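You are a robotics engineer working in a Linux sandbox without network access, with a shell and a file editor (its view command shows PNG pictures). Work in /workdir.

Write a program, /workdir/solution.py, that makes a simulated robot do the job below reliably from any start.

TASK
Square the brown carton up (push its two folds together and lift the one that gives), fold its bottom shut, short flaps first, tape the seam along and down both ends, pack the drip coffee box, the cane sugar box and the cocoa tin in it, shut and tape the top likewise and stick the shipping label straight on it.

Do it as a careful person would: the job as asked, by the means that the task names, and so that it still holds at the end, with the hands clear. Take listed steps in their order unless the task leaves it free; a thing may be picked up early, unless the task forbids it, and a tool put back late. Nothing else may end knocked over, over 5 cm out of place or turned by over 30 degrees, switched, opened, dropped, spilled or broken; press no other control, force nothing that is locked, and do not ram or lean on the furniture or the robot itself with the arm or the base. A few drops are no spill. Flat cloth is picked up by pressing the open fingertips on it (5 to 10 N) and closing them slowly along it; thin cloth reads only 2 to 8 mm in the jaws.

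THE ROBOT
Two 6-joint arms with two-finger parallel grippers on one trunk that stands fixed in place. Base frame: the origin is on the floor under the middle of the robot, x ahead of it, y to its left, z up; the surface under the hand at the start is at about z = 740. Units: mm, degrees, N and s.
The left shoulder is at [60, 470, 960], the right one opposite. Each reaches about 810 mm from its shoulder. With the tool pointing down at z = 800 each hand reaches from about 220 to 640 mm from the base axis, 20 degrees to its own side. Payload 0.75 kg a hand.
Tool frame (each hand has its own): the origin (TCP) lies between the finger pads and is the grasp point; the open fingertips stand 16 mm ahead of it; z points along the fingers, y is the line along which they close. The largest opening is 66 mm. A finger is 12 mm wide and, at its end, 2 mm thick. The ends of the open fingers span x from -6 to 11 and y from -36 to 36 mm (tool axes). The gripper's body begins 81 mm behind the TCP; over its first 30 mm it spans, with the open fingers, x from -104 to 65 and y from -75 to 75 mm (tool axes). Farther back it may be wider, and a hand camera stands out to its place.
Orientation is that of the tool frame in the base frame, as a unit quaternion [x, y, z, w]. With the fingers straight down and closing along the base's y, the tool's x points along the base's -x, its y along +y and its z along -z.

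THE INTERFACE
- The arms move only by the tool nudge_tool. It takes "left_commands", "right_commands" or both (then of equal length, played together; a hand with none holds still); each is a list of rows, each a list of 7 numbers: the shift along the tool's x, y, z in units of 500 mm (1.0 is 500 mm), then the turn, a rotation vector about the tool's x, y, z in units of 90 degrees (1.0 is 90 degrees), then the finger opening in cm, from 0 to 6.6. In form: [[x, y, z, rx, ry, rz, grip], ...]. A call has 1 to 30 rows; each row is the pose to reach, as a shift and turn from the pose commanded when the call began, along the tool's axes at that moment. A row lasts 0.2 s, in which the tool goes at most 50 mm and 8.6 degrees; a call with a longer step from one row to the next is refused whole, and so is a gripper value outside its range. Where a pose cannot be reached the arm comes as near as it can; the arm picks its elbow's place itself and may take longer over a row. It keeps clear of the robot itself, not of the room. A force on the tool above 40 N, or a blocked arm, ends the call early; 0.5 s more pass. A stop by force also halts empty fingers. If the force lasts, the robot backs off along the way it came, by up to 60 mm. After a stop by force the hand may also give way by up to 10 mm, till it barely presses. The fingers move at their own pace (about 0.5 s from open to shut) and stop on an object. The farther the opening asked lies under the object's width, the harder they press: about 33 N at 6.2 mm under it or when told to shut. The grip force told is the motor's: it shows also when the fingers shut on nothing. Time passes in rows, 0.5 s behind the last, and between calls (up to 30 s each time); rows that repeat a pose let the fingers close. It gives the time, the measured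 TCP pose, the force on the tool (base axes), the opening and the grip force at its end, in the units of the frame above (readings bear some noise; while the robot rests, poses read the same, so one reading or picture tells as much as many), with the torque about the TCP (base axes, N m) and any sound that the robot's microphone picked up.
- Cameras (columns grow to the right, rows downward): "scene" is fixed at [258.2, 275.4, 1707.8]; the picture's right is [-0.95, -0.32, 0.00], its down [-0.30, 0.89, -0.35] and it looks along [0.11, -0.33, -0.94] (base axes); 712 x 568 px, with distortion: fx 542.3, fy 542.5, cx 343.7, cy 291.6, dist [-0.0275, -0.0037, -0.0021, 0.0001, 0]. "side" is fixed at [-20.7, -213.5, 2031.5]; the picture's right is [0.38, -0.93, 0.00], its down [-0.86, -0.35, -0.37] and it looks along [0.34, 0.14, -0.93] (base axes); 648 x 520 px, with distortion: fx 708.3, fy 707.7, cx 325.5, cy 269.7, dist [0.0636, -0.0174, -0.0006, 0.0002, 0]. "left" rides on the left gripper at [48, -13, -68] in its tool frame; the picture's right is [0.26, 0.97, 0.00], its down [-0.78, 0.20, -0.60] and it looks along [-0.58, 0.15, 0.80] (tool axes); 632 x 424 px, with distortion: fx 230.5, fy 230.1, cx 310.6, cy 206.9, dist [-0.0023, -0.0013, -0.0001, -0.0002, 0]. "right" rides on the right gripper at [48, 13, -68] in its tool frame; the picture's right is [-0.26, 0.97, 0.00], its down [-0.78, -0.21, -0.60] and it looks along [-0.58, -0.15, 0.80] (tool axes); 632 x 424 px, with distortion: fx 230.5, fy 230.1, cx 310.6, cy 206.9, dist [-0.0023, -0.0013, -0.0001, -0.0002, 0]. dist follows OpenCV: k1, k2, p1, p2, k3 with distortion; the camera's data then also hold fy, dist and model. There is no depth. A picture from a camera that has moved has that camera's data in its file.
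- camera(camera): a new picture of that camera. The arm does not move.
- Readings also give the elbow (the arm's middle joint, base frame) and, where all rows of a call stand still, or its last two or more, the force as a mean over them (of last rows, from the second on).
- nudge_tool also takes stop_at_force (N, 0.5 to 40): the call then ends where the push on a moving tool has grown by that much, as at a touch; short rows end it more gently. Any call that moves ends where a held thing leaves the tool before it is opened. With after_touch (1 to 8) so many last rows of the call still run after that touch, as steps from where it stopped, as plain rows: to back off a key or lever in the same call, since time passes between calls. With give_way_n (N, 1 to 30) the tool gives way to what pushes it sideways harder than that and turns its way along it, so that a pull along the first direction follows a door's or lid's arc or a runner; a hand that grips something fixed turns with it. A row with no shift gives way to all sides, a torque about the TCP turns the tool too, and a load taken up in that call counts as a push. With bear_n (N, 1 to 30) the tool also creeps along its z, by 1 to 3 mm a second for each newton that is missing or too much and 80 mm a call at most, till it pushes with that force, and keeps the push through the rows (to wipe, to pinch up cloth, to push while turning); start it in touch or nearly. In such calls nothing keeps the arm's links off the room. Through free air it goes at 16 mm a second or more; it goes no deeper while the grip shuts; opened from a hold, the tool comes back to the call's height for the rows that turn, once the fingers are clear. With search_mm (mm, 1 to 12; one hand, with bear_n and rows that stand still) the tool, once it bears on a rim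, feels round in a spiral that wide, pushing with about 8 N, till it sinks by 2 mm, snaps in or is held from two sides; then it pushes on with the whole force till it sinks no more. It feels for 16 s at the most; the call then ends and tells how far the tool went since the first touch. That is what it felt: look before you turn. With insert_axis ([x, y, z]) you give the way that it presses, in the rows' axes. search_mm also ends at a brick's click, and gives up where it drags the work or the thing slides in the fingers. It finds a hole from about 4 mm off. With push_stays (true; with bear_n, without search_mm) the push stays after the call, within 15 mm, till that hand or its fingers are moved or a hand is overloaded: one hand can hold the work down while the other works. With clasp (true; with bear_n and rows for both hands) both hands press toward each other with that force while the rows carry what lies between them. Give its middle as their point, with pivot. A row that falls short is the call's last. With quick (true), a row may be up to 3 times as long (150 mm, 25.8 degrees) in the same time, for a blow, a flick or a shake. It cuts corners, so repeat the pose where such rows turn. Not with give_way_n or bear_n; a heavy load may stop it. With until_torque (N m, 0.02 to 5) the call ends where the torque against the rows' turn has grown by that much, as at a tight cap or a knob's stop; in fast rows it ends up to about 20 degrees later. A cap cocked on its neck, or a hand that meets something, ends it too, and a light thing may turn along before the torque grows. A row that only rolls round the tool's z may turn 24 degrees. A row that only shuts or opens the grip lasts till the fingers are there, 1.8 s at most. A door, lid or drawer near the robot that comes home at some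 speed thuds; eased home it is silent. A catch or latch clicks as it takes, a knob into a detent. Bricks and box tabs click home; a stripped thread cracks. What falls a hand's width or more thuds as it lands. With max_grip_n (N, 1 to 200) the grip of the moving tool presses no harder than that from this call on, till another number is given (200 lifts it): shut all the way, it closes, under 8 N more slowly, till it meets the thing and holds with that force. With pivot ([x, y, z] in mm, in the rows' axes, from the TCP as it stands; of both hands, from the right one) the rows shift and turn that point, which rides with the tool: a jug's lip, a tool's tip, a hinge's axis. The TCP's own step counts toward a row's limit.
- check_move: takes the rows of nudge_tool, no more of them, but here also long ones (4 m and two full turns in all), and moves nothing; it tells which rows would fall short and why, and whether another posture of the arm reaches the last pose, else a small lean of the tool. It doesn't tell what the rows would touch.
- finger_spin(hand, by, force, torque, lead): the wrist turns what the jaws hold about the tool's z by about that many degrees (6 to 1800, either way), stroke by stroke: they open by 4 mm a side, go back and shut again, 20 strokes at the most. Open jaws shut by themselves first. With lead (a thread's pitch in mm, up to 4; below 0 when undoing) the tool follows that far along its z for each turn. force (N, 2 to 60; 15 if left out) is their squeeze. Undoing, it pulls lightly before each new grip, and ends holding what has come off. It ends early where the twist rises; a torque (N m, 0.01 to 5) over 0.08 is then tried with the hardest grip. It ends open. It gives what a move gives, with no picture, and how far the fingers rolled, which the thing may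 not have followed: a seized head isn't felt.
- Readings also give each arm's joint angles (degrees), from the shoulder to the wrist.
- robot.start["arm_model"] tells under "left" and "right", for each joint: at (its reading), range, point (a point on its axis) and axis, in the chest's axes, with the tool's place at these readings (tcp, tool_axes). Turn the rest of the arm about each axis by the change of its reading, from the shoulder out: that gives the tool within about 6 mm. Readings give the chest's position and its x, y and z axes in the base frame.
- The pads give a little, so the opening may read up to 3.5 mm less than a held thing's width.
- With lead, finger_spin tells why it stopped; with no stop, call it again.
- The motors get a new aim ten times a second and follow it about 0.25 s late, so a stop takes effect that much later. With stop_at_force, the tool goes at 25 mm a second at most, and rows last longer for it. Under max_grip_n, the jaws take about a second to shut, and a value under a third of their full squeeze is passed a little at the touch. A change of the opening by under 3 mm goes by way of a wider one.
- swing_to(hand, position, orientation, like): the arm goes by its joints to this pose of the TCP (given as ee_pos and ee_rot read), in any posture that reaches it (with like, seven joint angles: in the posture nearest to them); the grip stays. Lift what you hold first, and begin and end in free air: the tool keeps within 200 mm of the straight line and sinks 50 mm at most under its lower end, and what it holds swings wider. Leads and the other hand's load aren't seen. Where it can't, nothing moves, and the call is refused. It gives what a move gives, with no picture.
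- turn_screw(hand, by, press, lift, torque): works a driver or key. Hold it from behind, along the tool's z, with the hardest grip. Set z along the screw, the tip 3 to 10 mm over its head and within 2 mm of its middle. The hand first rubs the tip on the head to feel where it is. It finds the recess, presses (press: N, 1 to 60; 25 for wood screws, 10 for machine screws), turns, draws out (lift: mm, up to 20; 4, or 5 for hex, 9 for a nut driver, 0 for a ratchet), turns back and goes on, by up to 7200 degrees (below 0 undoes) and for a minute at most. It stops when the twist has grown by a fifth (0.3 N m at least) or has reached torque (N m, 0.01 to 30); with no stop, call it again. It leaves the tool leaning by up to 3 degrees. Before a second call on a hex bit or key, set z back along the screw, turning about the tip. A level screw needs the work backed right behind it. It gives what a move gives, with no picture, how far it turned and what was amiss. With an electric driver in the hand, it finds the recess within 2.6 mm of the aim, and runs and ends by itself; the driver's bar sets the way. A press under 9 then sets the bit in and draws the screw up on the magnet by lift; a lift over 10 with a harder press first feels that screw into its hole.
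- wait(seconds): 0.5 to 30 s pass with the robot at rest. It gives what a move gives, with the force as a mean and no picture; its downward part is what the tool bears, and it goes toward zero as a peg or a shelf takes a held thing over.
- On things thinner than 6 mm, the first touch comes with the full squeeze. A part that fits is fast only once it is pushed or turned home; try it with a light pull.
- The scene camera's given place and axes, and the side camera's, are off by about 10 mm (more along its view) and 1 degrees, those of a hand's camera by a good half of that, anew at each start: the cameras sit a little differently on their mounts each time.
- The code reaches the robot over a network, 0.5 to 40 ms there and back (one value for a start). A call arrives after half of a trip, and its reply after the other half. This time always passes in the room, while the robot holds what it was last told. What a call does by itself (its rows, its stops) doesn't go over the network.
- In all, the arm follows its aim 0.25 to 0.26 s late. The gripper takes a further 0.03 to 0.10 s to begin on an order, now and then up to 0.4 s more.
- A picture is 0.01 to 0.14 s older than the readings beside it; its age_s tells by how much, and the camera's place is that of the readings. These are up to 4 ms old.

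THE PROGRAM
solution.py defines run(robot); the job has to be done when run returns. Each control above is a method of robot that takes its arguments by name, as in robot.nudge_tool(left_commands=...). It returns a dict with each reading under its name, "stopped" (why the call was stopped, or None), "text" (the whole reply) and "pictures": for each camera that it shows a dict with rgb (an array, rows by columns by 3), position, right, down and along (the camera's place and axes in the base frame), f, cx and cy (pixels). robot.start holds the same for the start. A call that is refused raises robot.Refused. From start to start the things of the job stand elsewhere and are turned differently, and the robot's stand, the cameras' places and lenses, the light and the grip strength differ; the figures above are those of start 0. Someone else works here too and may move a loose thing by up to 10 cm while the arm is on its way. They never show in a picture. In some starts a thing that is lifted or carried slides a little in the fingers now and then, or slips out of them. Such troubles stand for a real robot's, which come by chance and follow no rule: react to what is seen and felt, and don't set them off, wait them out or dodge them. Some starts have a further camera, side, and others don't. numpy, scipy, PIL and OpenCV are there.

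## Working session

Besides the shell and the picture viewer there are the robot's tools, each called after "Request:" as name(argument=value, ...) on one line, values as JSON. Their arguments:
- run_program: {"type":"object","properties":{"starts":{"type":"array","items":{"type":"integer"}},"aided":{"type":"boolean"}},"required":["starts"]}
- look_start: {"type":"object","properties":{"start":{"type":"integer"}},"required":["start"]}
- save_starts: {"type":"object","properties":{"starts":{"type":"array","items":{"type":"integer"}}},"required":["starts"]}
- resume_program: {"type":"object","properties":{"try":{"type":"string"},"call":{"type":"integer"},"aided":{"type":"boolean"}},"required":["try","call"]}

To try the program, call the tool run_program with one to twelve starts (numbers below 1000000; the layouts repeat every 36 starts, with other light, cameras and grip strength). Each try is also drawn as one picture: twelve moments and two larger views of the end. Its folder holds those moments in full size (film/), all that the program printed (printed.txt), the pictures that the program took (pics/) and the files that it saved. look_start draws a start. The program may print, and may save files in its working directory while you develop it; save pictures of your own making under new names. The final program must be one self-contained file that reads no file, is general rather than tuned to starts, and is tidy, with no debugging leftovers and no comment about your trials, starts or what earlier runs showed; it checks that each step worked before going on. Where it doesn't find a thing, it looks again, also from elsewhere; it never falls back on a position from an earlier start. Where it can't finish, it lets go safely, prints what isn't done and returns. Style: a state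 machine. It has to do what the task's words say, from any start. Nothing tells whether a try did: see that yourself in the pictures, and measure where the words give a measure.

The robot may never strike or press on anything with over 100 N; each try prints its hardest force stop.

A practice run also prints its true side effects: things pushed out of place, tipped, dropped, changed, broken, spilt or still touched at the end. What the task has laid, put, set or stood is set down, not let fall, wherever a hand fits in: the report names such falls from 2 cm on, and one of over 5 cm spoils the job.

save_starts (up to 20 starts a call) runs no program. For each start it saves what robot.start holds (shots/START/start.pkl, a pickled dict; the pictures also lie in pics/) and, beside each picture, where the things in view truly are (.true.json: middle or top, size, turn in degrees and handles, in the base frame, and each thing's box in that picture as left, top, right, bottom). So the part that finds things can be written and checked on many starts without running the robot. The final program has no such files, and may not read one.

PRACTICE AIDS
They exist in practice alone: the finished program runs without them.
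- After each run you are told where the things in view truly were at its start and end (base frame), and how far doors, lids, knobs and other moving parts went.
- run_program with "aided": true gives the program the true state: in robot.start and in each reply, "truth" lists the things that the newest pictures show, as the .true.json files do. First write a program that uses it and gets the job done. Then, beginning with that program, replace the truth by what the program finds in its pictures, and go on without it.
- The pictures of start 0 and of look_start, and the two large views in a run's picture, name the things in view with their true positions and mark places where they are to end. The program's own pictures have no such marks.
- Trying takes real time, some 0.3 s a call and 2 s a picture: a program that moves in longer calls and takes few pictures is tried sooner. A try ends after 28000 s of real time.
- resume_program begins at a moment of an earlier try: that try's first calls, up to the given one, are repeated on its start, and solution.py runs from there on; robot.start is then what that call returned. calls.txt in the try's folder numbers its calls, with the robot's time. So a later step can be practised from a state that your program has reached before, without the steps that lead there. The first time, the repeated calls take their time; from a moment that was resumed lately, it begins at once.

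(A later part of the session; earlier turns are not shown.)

```bash
cd /workdir; mkdir -p tools view; cat > tools/montage.py <<'E'
import sys
from PIL import Image, ImageDraw
def montage(files,out,cols=3,scale=1.0,labels=None,crop=None):
    ims=[Image.open(f).convert('RGB') if isinstance(f,str) else f for f in files]
    if crop: ims=[i.crop(crop) for i in ims]
    w=int(max(i.width for i in ims)*scale); h=int(max(i.height for i in ims)*scale)
    rows=(len(ims)+cols-1)//cols
    M=Image.new('RGB',(w*cols,h*rows))
    for k,i in enumerate(ims):
        i=i.resize((int(i.width*scale),int(i.height*scale)),Image.LANCZOS)
        d=ImageDraw.Draw(i); t=labels[k] if labels else (files[k][-32:] if isinstance(files[k],str) else str(k))
        d.rectangle((0,0,6*len(t)+4,12),fill=(0,0,0)); d.text((2,0),t,fill=(255,255,0))
        M.paste(i,((k%cols)*w,(k//cols)*h))
    M.save(out)
if __name__=='__main__':
    montage(sys.argv[4:],sys.argv[1],int(sys.argv[2]),float(sys.argv[3]))
E
python3 tools/montage.py view/a.png 4 0.7 $(for i in 0 1 2 3 4 5 6 7 8 9 10 11; do echo shots/$i/pics/000_scene.png; done)
python3 - <<'E'
import json,glob,pickle
for s in range(36):
    T={}
    for f in glob.glob(f'shots/{s}/pics/*.true.json'):
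        for t in json.load(open(f))['things']: T[t['name']]=t
    d=pickle.load(open(f'shots/{s}/start.pkl','rb'))
    print(s,list(d['pictures']), d['pictures']['scene']['position'],d['pictures']['scene']['rgb'].shape, d['chest position'])
    for n in T:
        if 'flap' in n or 'wall' in n: continue
        t=T[n]; print('    ',n,t.get('centre',t.get('top')),t['size'],t['yaw'])
E
```

```text
0 ['scene', 'right', 'left', 'side'] [ 258.2  275.4 1707.8] (568, 712, 3) [-0.0, 0.2, 960.1]
     brown carton [401.0, -126.0, 742.0] [210.0, 101.0, 4.0] -89.0
     drip coffee box [382.0, 290.0, 761.0] [105.0, 52.0, 42.0] -33.0
     brown carton inside [357.0, -127.0, 818.0] [198.0, 138.0] -89.0
     cane sugar box [322.0, 65.0, 755.0] [108.0, 42.0, 30.0] 114.0
     cocoa tin [432.0, 86.0, 760.0] [54.0, 54.0, 40.0] 63.0
     shipping label [509.0, 271.0, 815.0] [64.0, 100.0, 0.0] -101.0
     label feeder [541.0, 265.0, 777.0] [120.0, 118.0, 75.0] -101.0
     red tape gun [450.0, -536.0, 769.0] [307.0, 125.0, 58.0] 32.0
1 ['scene', 'right', 'left', 'side'] [ 135.8   28.7 1713.7] (568, 712, 3) [0.1, -0.0, 959.9]
     brown carton [383.0, -119.0, 742.0] [210.0, 101.0, 4.0] -92.0
     drip coffee box [377.0, 73.0, 761.0] [105.0, 52.0, 42.0] -2.0
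     brown carton inside [338.0, -117.0, 818.0] [198.0, 138.0] -92.0
     cane sugar box [350.0, 178.0, 755.0] [108.0, 42.0, 30.0] 51.0
     cocoa tin [530.0, 62.0, 760.0] [54.0, 54.0, 40.0] -170.0
     shipping label [468.0, 226.0, 815.0] [64.0, 100.0, 0.0] -78.0
     label feeder [500.0, 233.0, 777.0] [120.0, 118.0, 75.0] -78.0
     leaflet [777.0, -174.0, 873.0] [420.0, 193.0, 265.0] -97.0
2 ['scene', 'right', 'left', 'side'] [ 136.   -10.1 1733.2] (568, 712, 3) [0.1, 0.0, 960.0]
     brown carton [352.0, -162.0, 742.0] [210.0, 101.0, 4.0] -93.0
     drip coffee box [336.0, 79.0, 761.0] [105.0, 52.0, 42.0] -176.0
     brown carton inside [308.0, -160.0, 818.0] [198.0, 138.0] -93.0
     cane sugar box [337.0, 180.0, 755.0] [108.0, 42.0, 30.0] -135.0
     cocoa tin [437.0, 17.0, 760.0] [54.0, 54.0, 40.0] 91.0
     shipping label [542.0, 52.0, 815.0] [64.0, 100.0, 0.0] -88.0
     label feeder [575.0, 53.0, 777.0] [120.0, 118.0, 75.0] -88.0
     leaflet [717.0, -243.0, 873.0] [420.0, 193.0, 265.0] -95.0
3 ['scene', 'right', 'left', 'side'] [ 294.7 -269.1 1811.7] (568, 712, 3) [-0.0, 0.2, 959.9]
     brown carton [441.0, -58.0, 742.0] [210.0, 101.0, 4.0] -90.0
     drip coffee box [526.0, 113.0, 761.0] [105.0, 52.0, 42.0] -25.0
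     brown carton inside [397.0, -58.0, 818.0] [198.0, 138.0] -90.0
     cane sugar box [487.0, 302.0, 755.0] [108.0, 42.0, 30.0] 104.0
     cocoa tin [353.0, 168.0, 760.0] [54.0, 54.0, 40.0] -48.0
     shipping label [609.0, 292.0, 815.0] [64.0, 100.0, 0.0] -106.0
     label feeder [640.0, 282.0, 777.0] [120.0, 118.0, 75.0] -106.0
     scrap tray [473.0, 605.0, 754.0] [150.0, 120.0, 28.0] -90.0
4 ['scene', 'right', 'left', 'side'] [ 231.2    2.9 1780.7] (568, 712, 3) [0.2, -0.0, 960.0]
     drip coffee box [334.0, 14.0, 761.0] [105.0, 52.0, 42.0] -90.0
     brown carton inside [471.0, -211.0, 818.0] [198.0, 138.0] -93.0
     cane sugar box [325.0, 164.0, 755.0] [108.0, 42.0, 30.0] -2.0
     cocoa tin [437.0, -28.0, 760.0] [54.0, 54.0, 40.0] 2.0
     shipping label [471.0, 161.0, 815.0] [64.0, 100.0, 0.0] -116.0
     label feeder [501.0, 146.0, 777.0] [120.0, 118.0, 75.0] -116.0
     leaflet [791.0, -207.0, 873.0] [420.0, 193.0, 265.0] -83.0
     red tape gun [520.0, -584.0, 769.0] [307.0, 125.0, 58.0] 13.0
5 ['scene', 'right', 'left', 'side'] [  68.4   26.3 1689.6] (568, 712, 3) [0.0, -0.0, 959.8]
     brown carton [369.0, -114.0, 742.0] [210.0, 101.0, 4.0] -99.0
     drip coffee box [415.0, 275.0, 761.0] [105.0, 52.0, 42.0] 12.0
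     brown carton inside [325.0, -106.0, 818.0] [198.0, 138.0] -99.0
     cane sugar box [421.0, 144.0, 755.0] [108.0, 42.0, 30.0] 179.0
     cocoa tin [583.0, -57.0, 760.0] [54.0, 54.0, 40.0] -129.0
     shipping label [559.0, 182.0, 815.0] [64.0, 100.0, 0.0] -78.0
     label feeder [592.0, 188.0, 777.0] [120.0, 118.0, 75.0] -78.0
6 ['scene', 'right', 'left', 'side'] [  44.4 -163.5 1706.9] (568, 712, 3) [-0.1, 0.1, 960.1]
     brown carton [363.0, -234.0, 742.0] [210.0, 101.0, 4.0] -104.0
     drip coffee box [334.0, 21.0, 761.0] [105.0, 52.0, 42.0] 70.0
     brown carton inside [320.0, -223.0, 818.0] [198.0, 138.0] -104.0
     cane sugar box [476.0, -62.0, 755.0] [108.0, 42.0, 30.0] 169.0
     cocoa tin [331.0, 163.0, 760.0] [54.0, 54.0, 40.0] 91.0
     shipping label [459.0, 145.0, 815.0] [64.0, 100.0, 0.0] -87.0
     label feeder [492.0, 147.0, 777.0] [120.0, 118.0, 75.0] -87.0
     red tape gun [486.0, -593.0, 769.0] [307.0, 125.0, 58.0] -8.0
7 ['scene', 'right', 'left', 'side'] [ 147.6  733.6 1142.3] (568, 712, 3) [-0.1, -0.3, 960.0]
     brown carton [510.0, -111.0, 742.0] [210.0, 101.0, 4.0] -101.0
     drip coffee box [345.0, 76.0, 761.0] [105.0, 52.0, 42.0] -62.0
     brown carton inside [467.0, -102.0, 818.0] [198.0, 138.0] -101.0
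     cane sugar box [451.0, 177.0, 755.0] [108.0, 42.0, 30.0] 109.0
     cocoa tin [465.0, 59.0, 760.0] [54.0, 54.0, 40.0] -104.0
     shipping label [548.0, 175.0, 815.0] [64.0, 100.0, 0.0] -88.0
     label feeder [581.0, 176.0, 777.0] [120.0, 118.0, 75.0] -88.0
8 ['scene', 'right', 'left', 'side'] [ 585.4  159.  1949.7] (568, 712, 3) [-0.1, 0.1, 960.1]
     brown carton [491.0, -139.0, 742.0] [210.0, 101.0, 4.0] -128.0
     drip coffee box [390.0, 93.0, 761.0] [105.0, 52.0, 42.0] 10.0
     brown carton inside [456.0, -112.0, 818.0] [198.0, 138.0] -128.0
     cane sugar box [467.0, 304.0, 755.0] [108.0, 42.0, 30.0] -113.0
     cocoa tin [494.0, 102.0, 760.0] [54.0, 54.0, 40.0] -179.0
     shipping label [578.0, 125.0, 815.0] [64.0, 100.0, 0.0] -105.0
     filter bell [483.0, 770.0, 822.0] [58.0, 58.0, 104.0] -90.0
     spent cartridge [483.0, 770.0, 817.0] [46.0, 46.0, 94.0] -90.0
     scrap tray [473.0, 555.0, 754.0] [150.0, 120.0, 28.0] -90.0
9 ['scene', 'right', 'left', 'side'] [  25.9  708.1 1180.2] (568, 712, 3) [0.1, -0.0, 959.9]
     brown carton [456.0, -91.0, 742.0] [210.0, 101.0, 4.0] -100.0
     drip coffee box [390.0, 138.0, 761.0] [105.0, 52.0, 42.0] -171.0
     brown carton inside [412.0, -83.0, 818.0] [198.0, 138.0] -100.0
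     cane sugar box [378.0, 299.0, 755.0] [108.0, 42.0, 30.0] -139.0
     cocoa tin [576.0, 54.0, 760.0] [54.0, 54.0, 40.0] -75.0
     shipping label [585.0, 174.0, 815.0] [64.0, 100.0, 0.0] -84.0
     label feeder [617.0, 177.0, 777.0] [120.0, 118.0, 75.0] -84.0
10 ['scene', 'right', 'left', 'side'] [ 166.9 -316.7 2074.9] (568, 712, 3) [-0.1, 0.0, 960.1]
     brown carton [462.0, -138.0, 742.0] [210.0, 101.0, 4.0] -100.0
     drip coffee box [361.0, 79.0, 761.0] [105.0, 52.0, 42.0] -128.0
     brown carton inside [419.0, -131.0, 818.0] [198.0, 138.0] -100.0
     cane sugar box [393.0, 242.0, 755.0] [108.0, 42.0, 30.0] -6.0
     cocoa tin [495.0, 87.0, 760.0] [54.0, 54.0, 40.0] -26.0
     shipping label [531.0, 208.0, 815.0] [64.0, 100.0, 0.0] -90.0
     label feeder [564.0, 208.0, 777.0] [120.0, 118.0, 75.0] -90.0
     scrap tray [423.0, 555.0, 754.0] [150.0, 120.0, 28.0] -90.0
11 ['scene', 'right', 'left', 'side'] [ 207.9 -129.4 1736.8] (568, 712, 3) [0.1, -0.2, 960.0]
     brown carton [433.0, -197.0, 742.0] [210.0, 101.0, 4.0] -90.0
     drip coffee box [416.0, 12.0, 761.0] [105.0, 52.0, 42.0] -29.0
     brown carton inside [388.0, -197.0, 818.0] [198.0, 138.0] -90.0
     cane sugar box [358.0, 115.0, 755.0] [108.0, 42.0, 30.0] 9.0
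     cocoa tin [550.0, -42.0, 760.0] [54.0, 54.0, 40.0] 172.0
     shipping label [531.0, 108.0, 815.0] [64.0, 100.0, 0.0] -90.0
     red tape gun [457.0, -608.0, 769.0] [307.0, 125.0, 58.0] 10.0
     label feeder [564.0, 108.0, 777.0] [120.0, 118.0, 75.0] -90.0
12 ['scene', 'right', 'left', 'side'] [ 216.6   20.7 1746.1] (568, 712, 3) [0.1, -0.1, 960.0]
     brown carton [433.0, -47.0, 742.0] [210.0, 101.0, 4.0] -90.0
     drip coffee box [317.0, 152.0, 761.0] [105.0, 52.0, 42.0] -160.0
     brown carton inside [388.0, -47.0, 818.0] [198.0, 138.0] -90.0
     cane sugar box [403.0, 263.0, 755.0] [108.0, 42.0, 30.0] -139.0
     cocoa tin [599.0, 94.0, 760.0] [54.0, 54.0, 40.0] 92.0
     shipping label [531.0, 258.0, 815.0] [64.0, 100.0, 0.0] -90.0
     label feeder [564.0, 258.0, 777.0] [120.0, 118.0, 75.0] -90.0
     scrap tray [423.0, 605.0, 754.0] [150.0, 120.0, 28.0] -90.0
13 ['scene', 'right', 'left', 'side'] [  43.1  -35.9 1697.9] (568, 712, 3) [-0.0, -0.0, 960.0]
     brown carton [333.0, -170.0, 742.0] [210.0, 101.0, 4.0] -78.0
     drip coffee box [555.0, 0.0, 761.0] [105.0, 52.0, 42.0] -6.0
     brown carton inside [289.0, -179.0, 818.0] [198.0, 138.0] -78.0
     cane sugar box [426.0, 87.0, 755.0] [108.0, 42.0, 30.0] -82.0
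     cocoa tin [295.0, 224.0, 760.0] [54.0, 54.0, 40.0] -106.0
     shipping label [587.0, 174.0, 815.0] [64.0, 100.0, 0.0] -84.0
     label feeder [620.0, 177.0, 777.0] [120.0, 118.0, 75.0] -84.0
     scrap tray [423.0, 505.0, 754.0] [150.0, 120.0, 28.0] -90.0
14 ['scene', 'right', 'left', 'side'] [  23.9 -809.2 1247.1] (568, 712, 3) [0.1, 0.0, 960.0]
     brown carton [450.0, -233.0, 742.0] [210.0, 101.0, 4.0] -73.0
     drip coffee box [377.0, -43.0, 761.0] [105.0, 52.0, 42.0] -59.0
     brown carton inside [407.0, -246.0, 818.0] [198.0, 138.0] -73.0
     cane sugar box [390.0, 131.0, 755.0] [108.0, 42.0, 30.0] 124.0
     cocoa tin [580.0, -39.0, 760.0] [54.0, 54.0, 40.0] 51.0
     shipping label [605.0, 122.0, 815.0] [64.0, 100.0, 0.0] -55.0
15 ['scene', 'right', 'left', 'side'] [ 464.4 -311.2 1706.6] (568, 712, 3) [-0.1, -0.2, 960.0]
     brown carton [396.0, -129.0, 742.0] [210.0, 101.0, 4.0] -100.0
     drip coffee box [366.0, 59.0, 761.0] [105.0, 52.0, 42.0] 2.0
     brown carton inside [352.0, -121.0, 818.0] [198.0, 138.0] -100.0
     cane sugar box [340.0, 168.0, 755.0] [108.0, 42.0, 30.0] 32.0
     cocoa tin [469.0, 174.0, 760.0] [54.0, 54.0, 40.0] 54.0
     shipping label [581.0, 146.0, 815.0] [64.0, 100.0, 0.0] -125.0
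     label feeder [608.0, 127.0, 777.0] [120.0, 118.0, 75.0] -125.0
     leaflet [727.0, -208.0, 873.0] [420.0, 193.0, 265.0] -90.0
16 ['scene', 'right', 'left', 'side'] [ -43.4   -3.2 2106.3] (568, 712, 3) [0.1, 0.0, 960.0]
     brown carton [413.0, -185.0, 742.0] [210.0, 101.0, 4.0] -84.0
     drip coffee box [323.0, 15.0, 761.0] [105.0, 52.0, 42.0] -70.0
     brown carton inside [369.0, -190.0, 818.0] [198.0, 138.0] -84.0
     cane sugar box [351.0, 242.0, 755.0] [108.0, 42.0, 30.0] -77.0
     cocoa tin [464.0, 45.0, 760.0] [54.0, 54.0, 40.0] 93.0
     shipping label [571.0, 64.0, 815.0] [64.0, 100.0, 0.0] -58.0
     red tape gun [529.0, -572.0, 769.0] [307.0, 125.0, 58.0] -2.0
     leaflet [814.0, -298.0, 873.0] [420.0, 193.0, 265.0] -90.0
17 ['scene', 'right', 'left', 'side'] [ 154.3 -356.7 2044.9] (568, 712, 3) [-0.1, 0.0, 960.0]
     brown carton [459.0, -155.0, 742.0] [210.0, 101.0, 4.0] -106.0
     drip coffee box [327.0, 72.0, 761.0] [105.0, 52.0, 42.0] -5.0
     brown carton inside [416.0, -143.0, 818.0] [198.0, 138.0] -106.0
     cane sugar box [379.0, 243.0, 755.0] [108.0, 42.0, 30.0] 175.0
     cocoa tin [442.0, 165.0, 760.0] [54.0, 54.0, 40.0] -7.0
     shipping label [551.0, 139.0, 815.0] [64.0, 100.0, 0.0] -111.0
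     leaflet [762.0, -200.0, 873.0] [420.0, 193.0, 265.0] -77.0
     label feeder [581.0, 127.0, 777.0] [120.0, 118.0, 75.0] -111.0
18 ['scene', 'right', 'left', 'side'] [ 275.3   -4.7 1746.5] (568, 712, 3) [0.1, 0.1, 960.2]
     brown carton [453.0, -220.0, 742.0] [210.0, 101.0, 4.0] -107.0
     drip coffee box [349.0, 1.0, 761.0] [105.0, 52.0, 42.0] -75.0
     brown carton inside [411.0, -207.0, 818.0] [198.0, 138.0] -107.0
     cane sugar box [357.0, 162.0, 755.0] [108.0, 42.0, 30.0] 33.0
     cocoa tin [447.0, -31.0, 760.0] [54.0, 54.0, 40.0] -6.0
     shipping label [461.0, 92.0, 815.0] [64.0, 100.0, 0.0] -90.0
     label feeder [494.0, 92.0, 777.0] [120.0, 118.0, 75.0] -90.0
     leaflet [729.0, -309.0, 873.0] [420.0, 193.0, 265.0] -100.0
19 ['scene', 'right', 'left', 'side'] [ 123.1 -329.  2109.6] (568, 712, 3) [0.2, 0.1, 960.1]
     brown carton [425.0, -71.0, 742.0] [210.0, 101.0, 4.0] -88.0
     drip coffee box [567.0, 156.0, 761.0] [105.0, 52.0, 42.0] -101.0
     brown carton inside [380.0, -73.0, 818.0] [198.0, 138.0] -88.0
     cane sugar box [353.0, 207.0, 755.0] [108.0, 42.0, 30.0] -64.0
     cocoa tin [455.0, 178.0, 760.0] [54.0, 54.0, 40.0] 60.0
     shipping label [523.0, 297.0, 815.0] [64.0, 100.0, 0.0] -80.0
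     label feeder [556.0, 302.0, 777.0] [120.0, 118.0, 75.0] -80.0
20 ['scene', 'right', 'left', 'side'] [ 213.1 -986.1 1084.8] (568, 712, 3) [-0.1, -0.2, 959.9]
     brown carton [501.0, -223.0, 742.0] [210.0, 101.0, 4.0] -74.0
     drip coffee box [345.0, -44.0, 761.0] [105.0, 52.0, 42.0] -131.0
     brown carton inside [458.0, -235.0, 818.0] [198.0, 138.0] -74.0
     cane sugar box [410.0, 250.0, 755.0] [108.0, 42.0, 30.0] 124.0
     cocoa tin [525.0, 32.0, 760.0] [54.0, 54.0, 40.0] 34.0
     shipping label [583.0, 190.0, 815.0] [64.0, 100.0, 0.0] -118.0
     label feeder [612.0, 175.0, 777.0] [120.0, 118.0, 75.0] -118.0
21 ['scene', 'right', 'left', 'side'] [  46.6 -819.5 1136.5] (568, 712, 3) [-0.1, -0.1, 960.0]
     brown carton [391.0, -134.0, 742.0] [210.0, 101.0, 4.0] -76.0
     drip coffee box [390.0, 65.0, 761.0] [105.0, 52.0, 42.0] -169.0
     brown carton inside [348.0, -145.0, 818.0] [198.0, 138.0] -76.0
     cane sugar box [319.0, 227.0, 755.0] [108.0, 42.0, 30.0] 66.0
     cocoa tin [460.0, 199.0, 760.0] [54.0, 54.0, 40.0] 177.0
     shipping label [569.0, 246.0, 815.0] [64.0, 100.0, 0.0] -103.0
     label feeder [601.0, 239.0, 777.0] [120.0, 118.0, 75.0] -103.0
22 ['scene', 'right', 'left', 'side'] [ 263.1  108.8 1784.4] (568, 712, 3) [0.0, -0.1, 960.1]
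     brown carton [495.0, -105.0, 742.0] [210.0, 101.0, 4.0] -92.0
     drip coffee box [413.0, 121.0, 761.0] [105.0, 52.0, 42.0] -94.0
     brown carton inside [450.0, -104.0, 818.0] [198.0, 138.0] -92.0
     cane sugar box [408.0, 286.0, 755.0] [108.0, 42.0, 30.0] 96.0
     cocoa tin [523.0, 109.0, 760.0] [54.0, 54.0, 40.0] -174.0
     shipping label [597.0, 265.0, 815.0] [64.0, 100.0, 0.0] -121.0
     label feeder [625.0, 248.0, 777.0] [120.0, 118.0, 75.0] -121.0
23 ['scene', 'right', 'left', 'side'] [  81.6  285.1 1879.1] (568, 712, 3) [0.1, 0.0, 960.1]
     brown carton [474.0, -93.0, 742.0] [210.0, 101.0, 4.0] -88.0
     drip coffee box [320.0, 110.0, 761.0] [105.0, 52.0, 42.0] -61.0
     brown carton inside [429.0, -95.0, 818.0] [198.0, 138.0] -88.0
     cane sugar box [426.0, 206.0, 755.0] [108.0, 42.0, 30.0] 107.0
     cocoa tin [571.0, 60.0, 760.0] [54.0, 54.0, 40.0] -90.0
     shipping label [596.0, 209.0, 815.0] [64.0, 100.0, 0.0] -63.0
     filter bell [433.0, 770.0, 822.0] [58.0, 58.0, 104.0] -90.0
     spent cartridge [433.0, 770.0, 817.0] [46.0, 46.0, 94.0] -90.0
     scrap tray [423.0, 555.0, 754.0] [150.0, 120.0, 28.0] -90.0
24 ['scene', 'right', 'left', 'side'] [  80.4  653.5 1264.7] (568, 712, 3) [-0.1, -0.0, 960.0]
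     brown carton [435.0, -163.0, 742.0] [210.0, 101.0, 4.0] -97.0
     drip coffee box [256.0, 26.0, 761.0] [105.0, 52.0, 42.0] -162.0
     brown carton inside [391.0, -157.0, 818.0] [198.0, 138.0] -97.0
     cane sugar box [390.0, 54.0, 755.0] [108.0, 42.0, 30.0] -16.0
     cocoa tin [311.0, 159.0, 760.0] [54.0, 54.0, 40.0] 67.0
     shipping label [436.0, 169.0, 815.0] [64.0, 100.0, 0.0] -84.0
     leaflet [691.0, -219.0, 873.0] [420.0, 193.0, 265.0] -100.0
     label feeder [469.0, 172.0, 777.0] [120.0, 118.0, 75.0] -84.0
25 ['scene', 'right', 'left', 'side'] [  62.6  737.7 1062.5] (568, 712, 3) [-0.1, 0.0, 959.9]
     brown carton [483.0, -97.0, 742.0] [210.0, 101.0, 4.0] -90.0
     drip coffee box [352.0, 211.0, 761.0] [105.0, 52.0, 42.0] 163.0
     brown carton inside [438.0, -97.0, 818.0] [198.0, 138.0] -90.0
     cane sugar box [469.0, 259.0, 755.0] [108.0, 42.0, 30.0] 62.0
     cocoa tin [591.0, 87.0, 760.0] [54.0, 54.0, 40.0] -147.0
     shipping label [581.0, 208.0, 815.0] [64.0, 100.0, 0.0] -90.0
     label feeder [614.0, 208.0, 777.0] [120.0, 118.0, 75.0] -90.0
26 ['scene', 'right', 'left', 'side'] [  88.9 1026.8 1343.1] (568, 712, 3) [-0.1, -0.1, 960.1]
     brown carton [396.0, -138.0, 742.0] [210.0, 101.0, 4.0] -103.0
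     drip coffee box [306.0, 79.0, 761.0] [105.0, 52.0, 42.0] -83.0
     brown carton inside [353.0, -128.0, 818.0] [198.0, 138.0] -103.0
     cane sugar box [337.0, 245.0, 755.0] [108.0, 42.0, 30.0] 47.0
     cocoa tin [520.0, 18.0, 760.0] [54.0, 54.0, 40.0] 157.0
     shipping label [473.0, 199.0, 815.0] [64.0, 100.0, 0.0] -87.0
     label feeder [506.0, 200.0, 777.0] [120.0, 118.0, 75.0] -87.0
27 ['scene', 'right', 'left', 'side'] [ 133.9  655.7 1248. ] (568, 712, 3) [-0.0, -0.1, 960.1]
     brown carton [394.0, -151.0, 742.0] [210.0, 101.0, 4.0] -73.0
     drip coffee box [479.0, 223.0, 761.0] [105.0, 52.0, 42.0] -63.0
     brown carton inside [351.0, -164.0, 818.0] [198.0, 138.0] -73.0
     cane sugar box [335.0, 78.0, 755.0] [108.0, 42.0, 30.0] -113.0
     cocoa tin [438.0, 91.0, 760.0] [54.0, 54.0, 40.0] 79.0
     shipping label [551.0, 65.0, 815.0] [64.0, 100.0, 0.0] -91.0
     label feeder [584.0, 65.0, 777.0] [120.0, 118.0, 75.0] -91.0
28 ['scene', 'right', 'left', 'side'] [   -4.2 -1154.9  1369.2] (568, 712, 3) [-0.1, -0.0, 960.1]
     brown carton [378.0, -256.0, 742.0] [210.0, 101.0, 4.0] -16.0
     drip coffee box [403.0, 221.0, 761.0] [105.0, 52.0, 42.0] -173.0
     brown carton inside [365.0, -299.0, 818.0] [198.0, 138.0] -16.0
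     cane sugar box [573.0, 12.0, 755.0] [108.0, 42.0, 30.0] -164.0
     cocoa tin [415.0, -46.0, 760.0] [54.0, 54.0, 40.0] 32.0
     shipping label [552.0, 148.0, 815.0] [64.0, 100.0, 0.0] -86.0
     label feeder [585.0, 151.0, 777.0] [120.0, 118.0, 75.0] -86.0
29 ['scene', 'right', 'left', 'side'] [  -5.8 -891.7 1171.9] (568, 712, 3) [0.1, 0.2, 959.9]
     brown carton [465.0, -263.0, 742.0] [210.0, 101.0, 4.0] -62.0
     drip coffee box [471.0, 125.0, 761.0] [105.0, 52.0, 42.0] 168.0
     brown carton inside [426.0, -284.0, 818.0] [198.0, 138.0] -62.0
     cane sugar box [492.0, -19.0, 755.0] [108.0, 42.0, 30.0] -98.0
     cocoa tin [330.0, 12.0, 760.0] [54.0, 54.0, 40.0] -91.0
     shipping label [609.0, 52.0, 815.0] [64.0, 100.0, 0.0] -113.0
     red tape gun [533.0, -593.0, 769.0] [307.0, 125.0, 58.0] 33.0
30 ['scene', 'right', 'left', 'side'] [ 286.5 -900.9 1044.9] (568, 712, 3) [0.1, 0.0, 960.0]
     brown carton [480.0, -151.0, 742.0] [210.0, 101.0, 4.0] -63.0
     drip coffee box [370.0, 121.0, 761.0] [105.0, 52.0, 42.0] -117.0
     brown carton inside [440.0, -171.0, 818.0] [198.0, 138.0] -63.0
     cane sugar box [538.0, 265.0, 755.0] [108.0, 42.0, 30.0] -11.0
     cocoa tin [501.0, 72.0, 760.0] [54.0, 54.0, 40.0] -26.0
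     shipping label [630.0, 129.0, 815.0] [64.0, 100.0, 0.0] -81.0
     label feeder [663.0, 134.0, 777.0] [120.0, 118.0, 75.0] -81.0
31 ['scene', 'right', 'left', 'side'] [ 100.9  747.9 1145.1] (568, 712, 3) [0.1, -0.1, 960.2]
     brown carton [450.0, -78.0, 742.0] [210.0, 101.0, 4.0] -109.0
     drip coffee box [329.0, 159.0, 761.0] [105.0, 52.0, 42.0] -39.0
     brown carton inside [408.0, -64.0, 818.0] [198.0, 138.0] -109.0
     cane sugar box [558.0, 140.0, 755.0] [108.0, 42.0, 30.0] -21.0
     cocoa tin [362.0, 325.0, 760.0] [54.0, 54.0, 40.0] -133.0
     shipping label [549.0, 276.0, 815.0] [64.0, 100.0, 0.0] -93.0
     label feeder [582.0, 274.0, 777.0] [120.0, 118.0, 75.0] -93.0
     scrap tray [423.0, 605.0, 754.0] [150.0, 120.0, 28.0] -90.0
32 ['scene', 'right', 'left', 'side'] [  -4.3 -772.2 1232.4] (568, 712, 3) [-0.0, 0.0, 960.0]
     drip coffee box [345.0, 38.0, 761.0] [105.0, 52.0, 42.0] 99.0
     brown carton inside [427.0, -140.0, 818.0] [198.0, 138.0] -87.0
     cane sugar box [342.0, 154.0, 755.0] [108.0, 42.0, 30.0] -18.0
     cocoa tin [511.0, 39.0, 760.0] [54.0, 54.0, 40.0] -71.0
     shipping label [562.0, 153.0, 815.0] [64.0, 100.0, 0.0] -80.0
33 ['scene', 'right', 'left', 'side'] [  47.6  118.  2089.6] (568, 712, 3) [0.1, 0.1, 960.0]
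     brown carton [350.0, -161.0, 742.0] [210.0, 101.0, 4.0] -95.0
     drip coffee box [315.0, 28.0, 761.0] [105.0, 52.0, 42.0] -17.0
     brown carton inside [306.0, -158.0, 818.0] [198.0, 138.0] -95.0
     cane sugar box [357.0, 259.0, 755.0] [108.0, 42.0, 30.0] -45.0
     cocoa tin [499.0, 38.0, 760.0] [54.0, 54.0, 40.0] 142.0
     shipping label [555.0, 176.0, 815.0] [64.0, 100.0, 0.0] -63.0
     red tape gun [453.0, -482.0, 769.0] [307.0, 125.0, 58.0] -4.0
     label feeder [584.0, 191.0, 777.0] [120.0, 118.0, 75.0] -63.0
34 ['scene', 'right', 'left', 'side'] [  73.8  281.5 2094.9] (568, 712, 3) [0.1, 0.3, 959.9]
     brown carton [450.0, -182.0, 742.0] [210.0, 101.0, 4.0] -81.0
     drip coffee box [331.0, 40.0, 761.0] [105.0, 52.0, 42.0] 148.0
     brown carton inside [406.0, -189.0, 818.0] [198.0, 138.0] -81.0
     cane sugar box [355.0, 294.0, 755.0] [108.0, 42.0, 30.0] -35.0
     cocoa tin [340.0, 163.0, 760.0] [54.0, 54.0, 40.0] -36.0
     shipping label [557.0, 110.0, 815.0] [64.0, 100.0, 0.0] -117.0
     label feeder [587.0, 95.0, 777.0] [120.0, 118.0, 75.0] -117.0
     red tape gun [515.0, -508.0, 769.0] [307.0, 125.0, 58.0] 18.0
35 ['scene', 'right', 'left', 'side'] [ 310.5   94.7 1720.6] (568, 712, 3) [-0.0, -0.0, 960.1]
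     brown carton [358.0, -139.0, 742.0] [210.0, 101.0, 4.0] -93.0
     drip coffee box [326.0, 68.0, 761.0] [105.0, 52.0, 42.0] -10.0
     brown carton inside [314.0, -137.0, 818.0] [198.0, 138.0] -93.0
     cane sugar box [408.0, 183.0, 755.0] [108.0, 42.0, 30.0] 107.0
     cocoa tin [555.0, -44.0, 760.0] [54.0, 54.0, 40.0] 37.0
     shipping label [540.0, 159.0, 815.0] [64.0, 100.0, 0.0] -86.0
     label feeder [572.0, 161.0, 777.0] [120.0, 118.0, 75.0] -86.0
```

View /workdir/view/a.png

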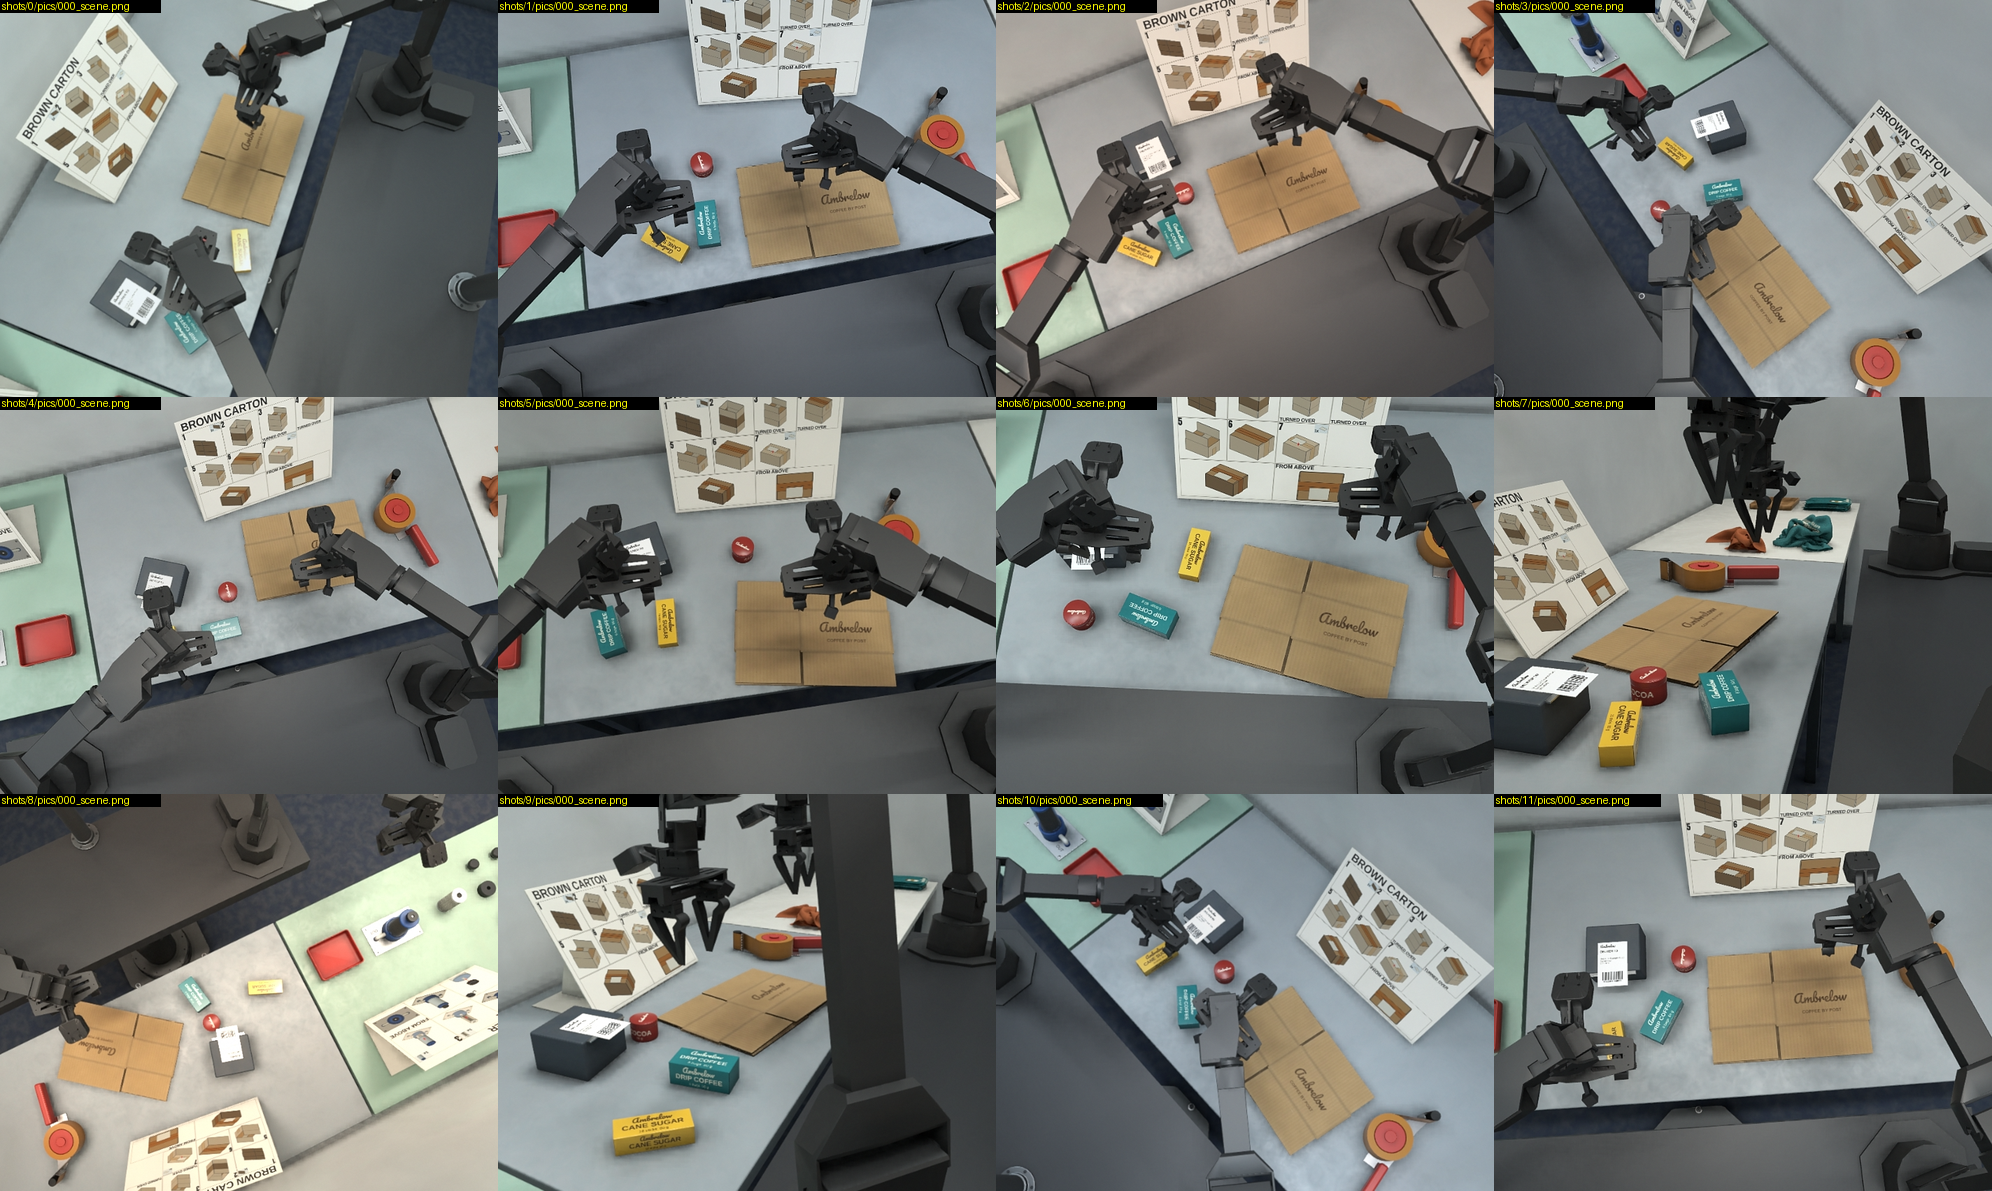

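```bash
cd /workdir; python3 tools/montage.py view/a.png 6 0.46 $(for i in $(seq 12 35); do echo shots/$i/pics/000_scene.png; done); python3 tools/montage.py view/b.png 6 0.5 $(for i in $(seq 0 23); do echo shots/$i/pics/000_side.png; done)
```

```text
(no output)
```

View /workdir/view/a.png

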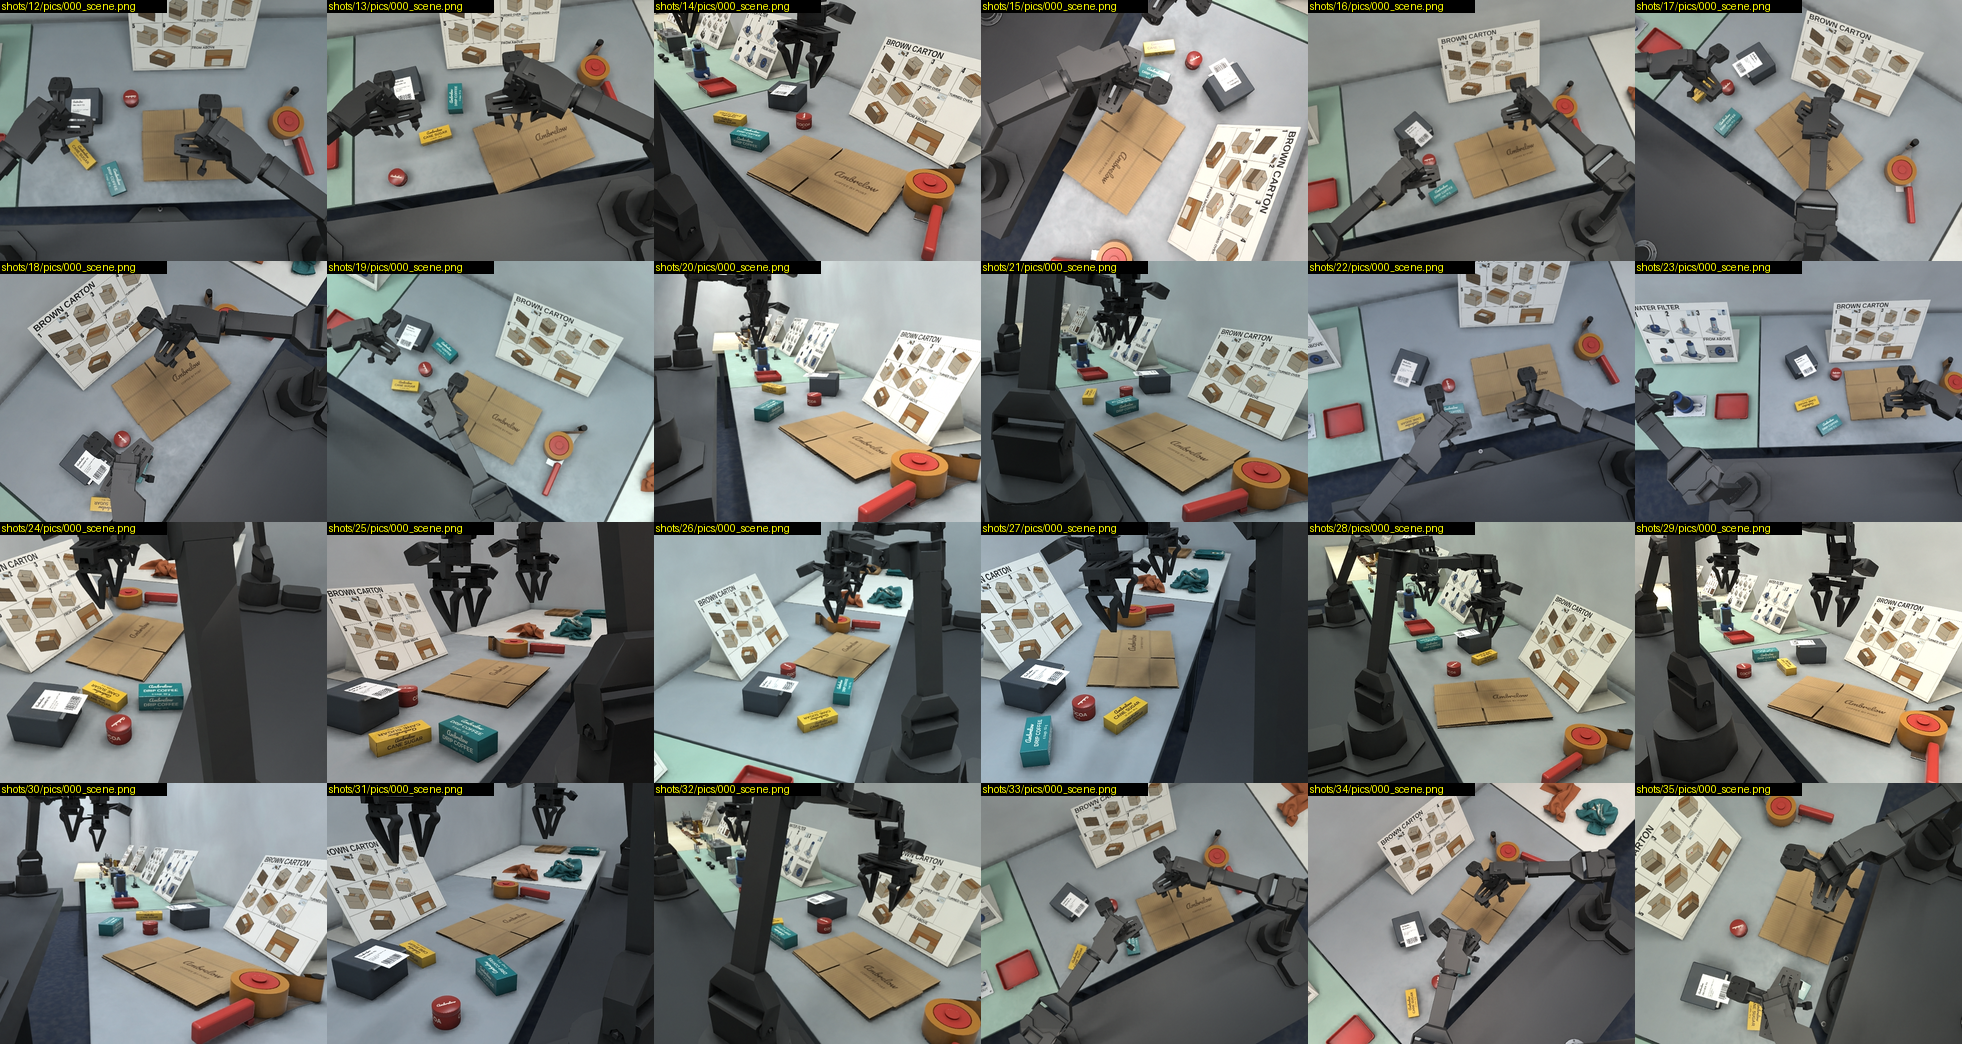

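View /workdir/view/b.png

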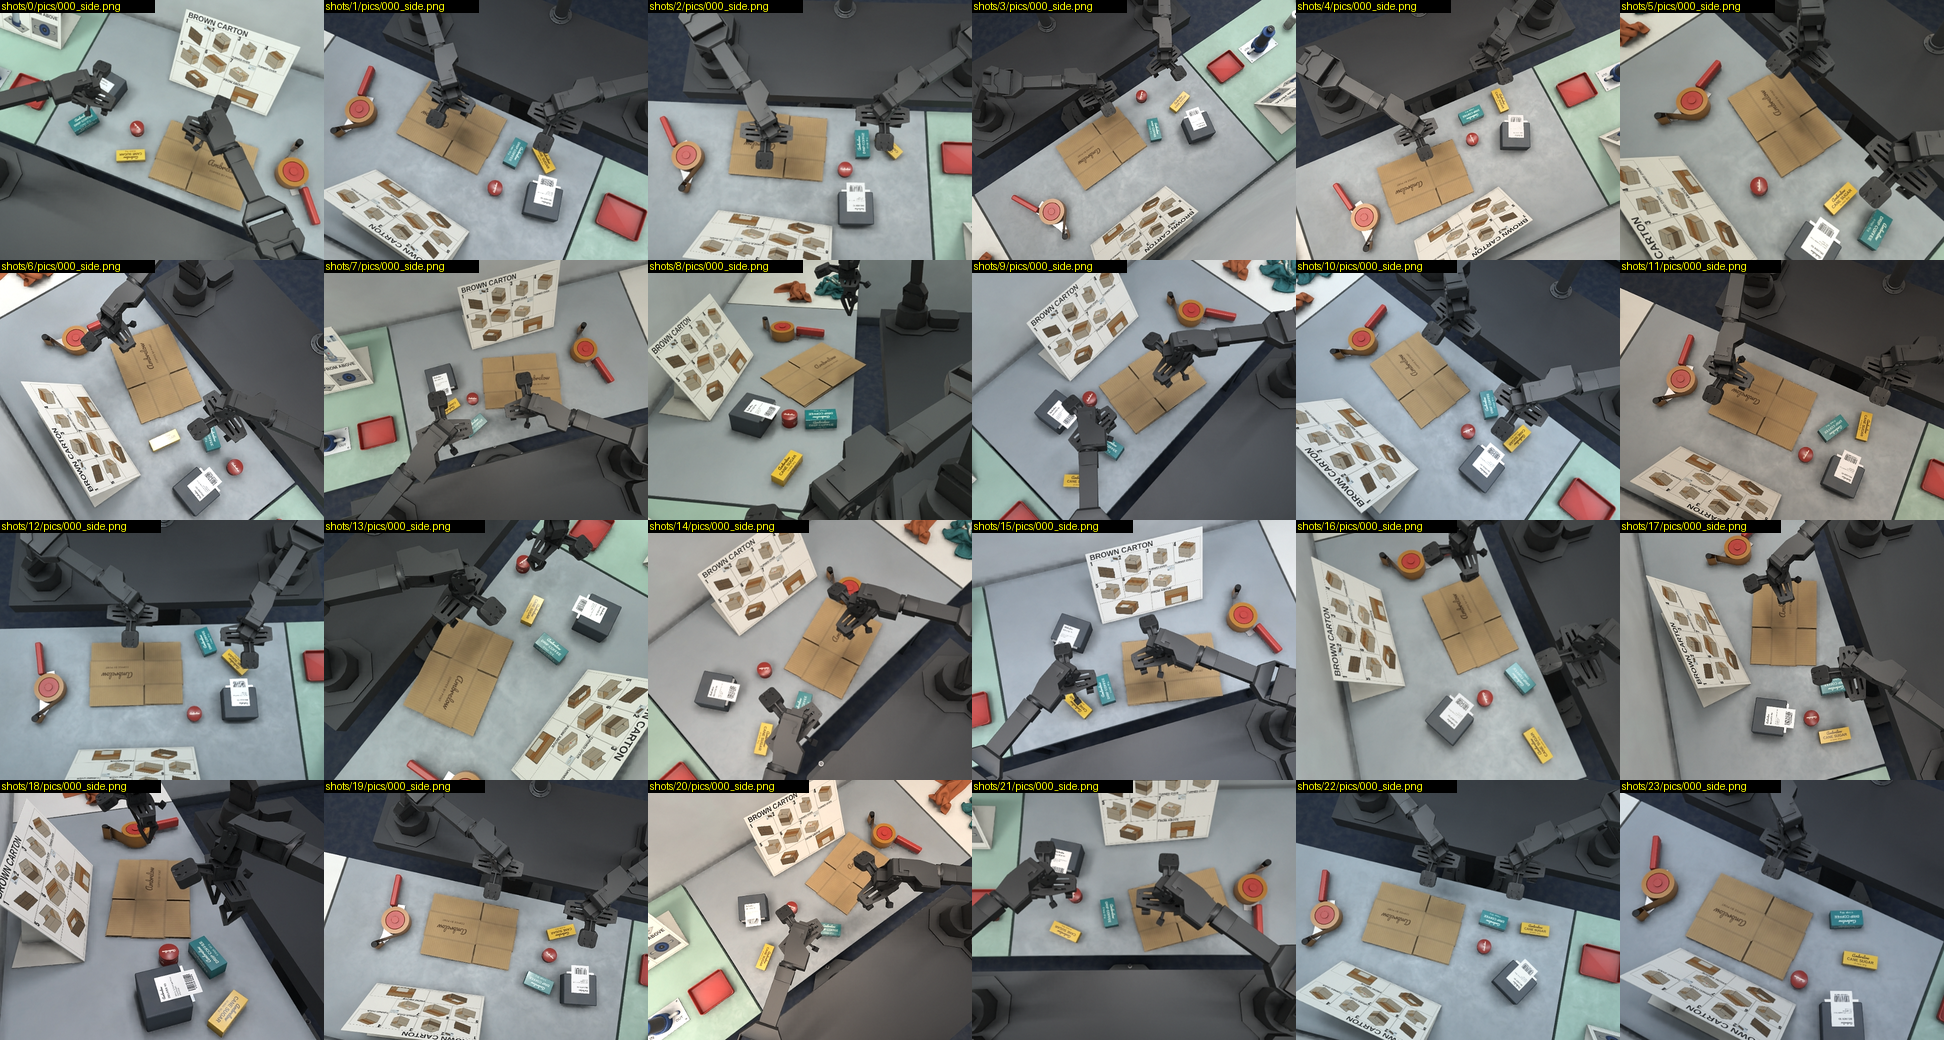

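```bash
cd /workdir; python3 - <<'E'
from PIL import Image
import sys; sys.path.insert(0,'tools')
from montage import montage
def c(f,b,s): 
    i=Image.open(f).crop(b); return i.resize((int(i.width*s),int(i.height*s)),Image.LANCZOS)
montage([c('shots/14/pics/000_scene.png',(410,60,712,380),3),c('shots/20/pics/000_scene.png',(440,140,712,420),3.4),c('shots/21/pics/000_scene.png',(400,380,712,568),3),c('shots/7/pics/000_scene.png',(0,200,440,540),2.2)],'view/a.png',2)
E
```

```text
(no output)
```

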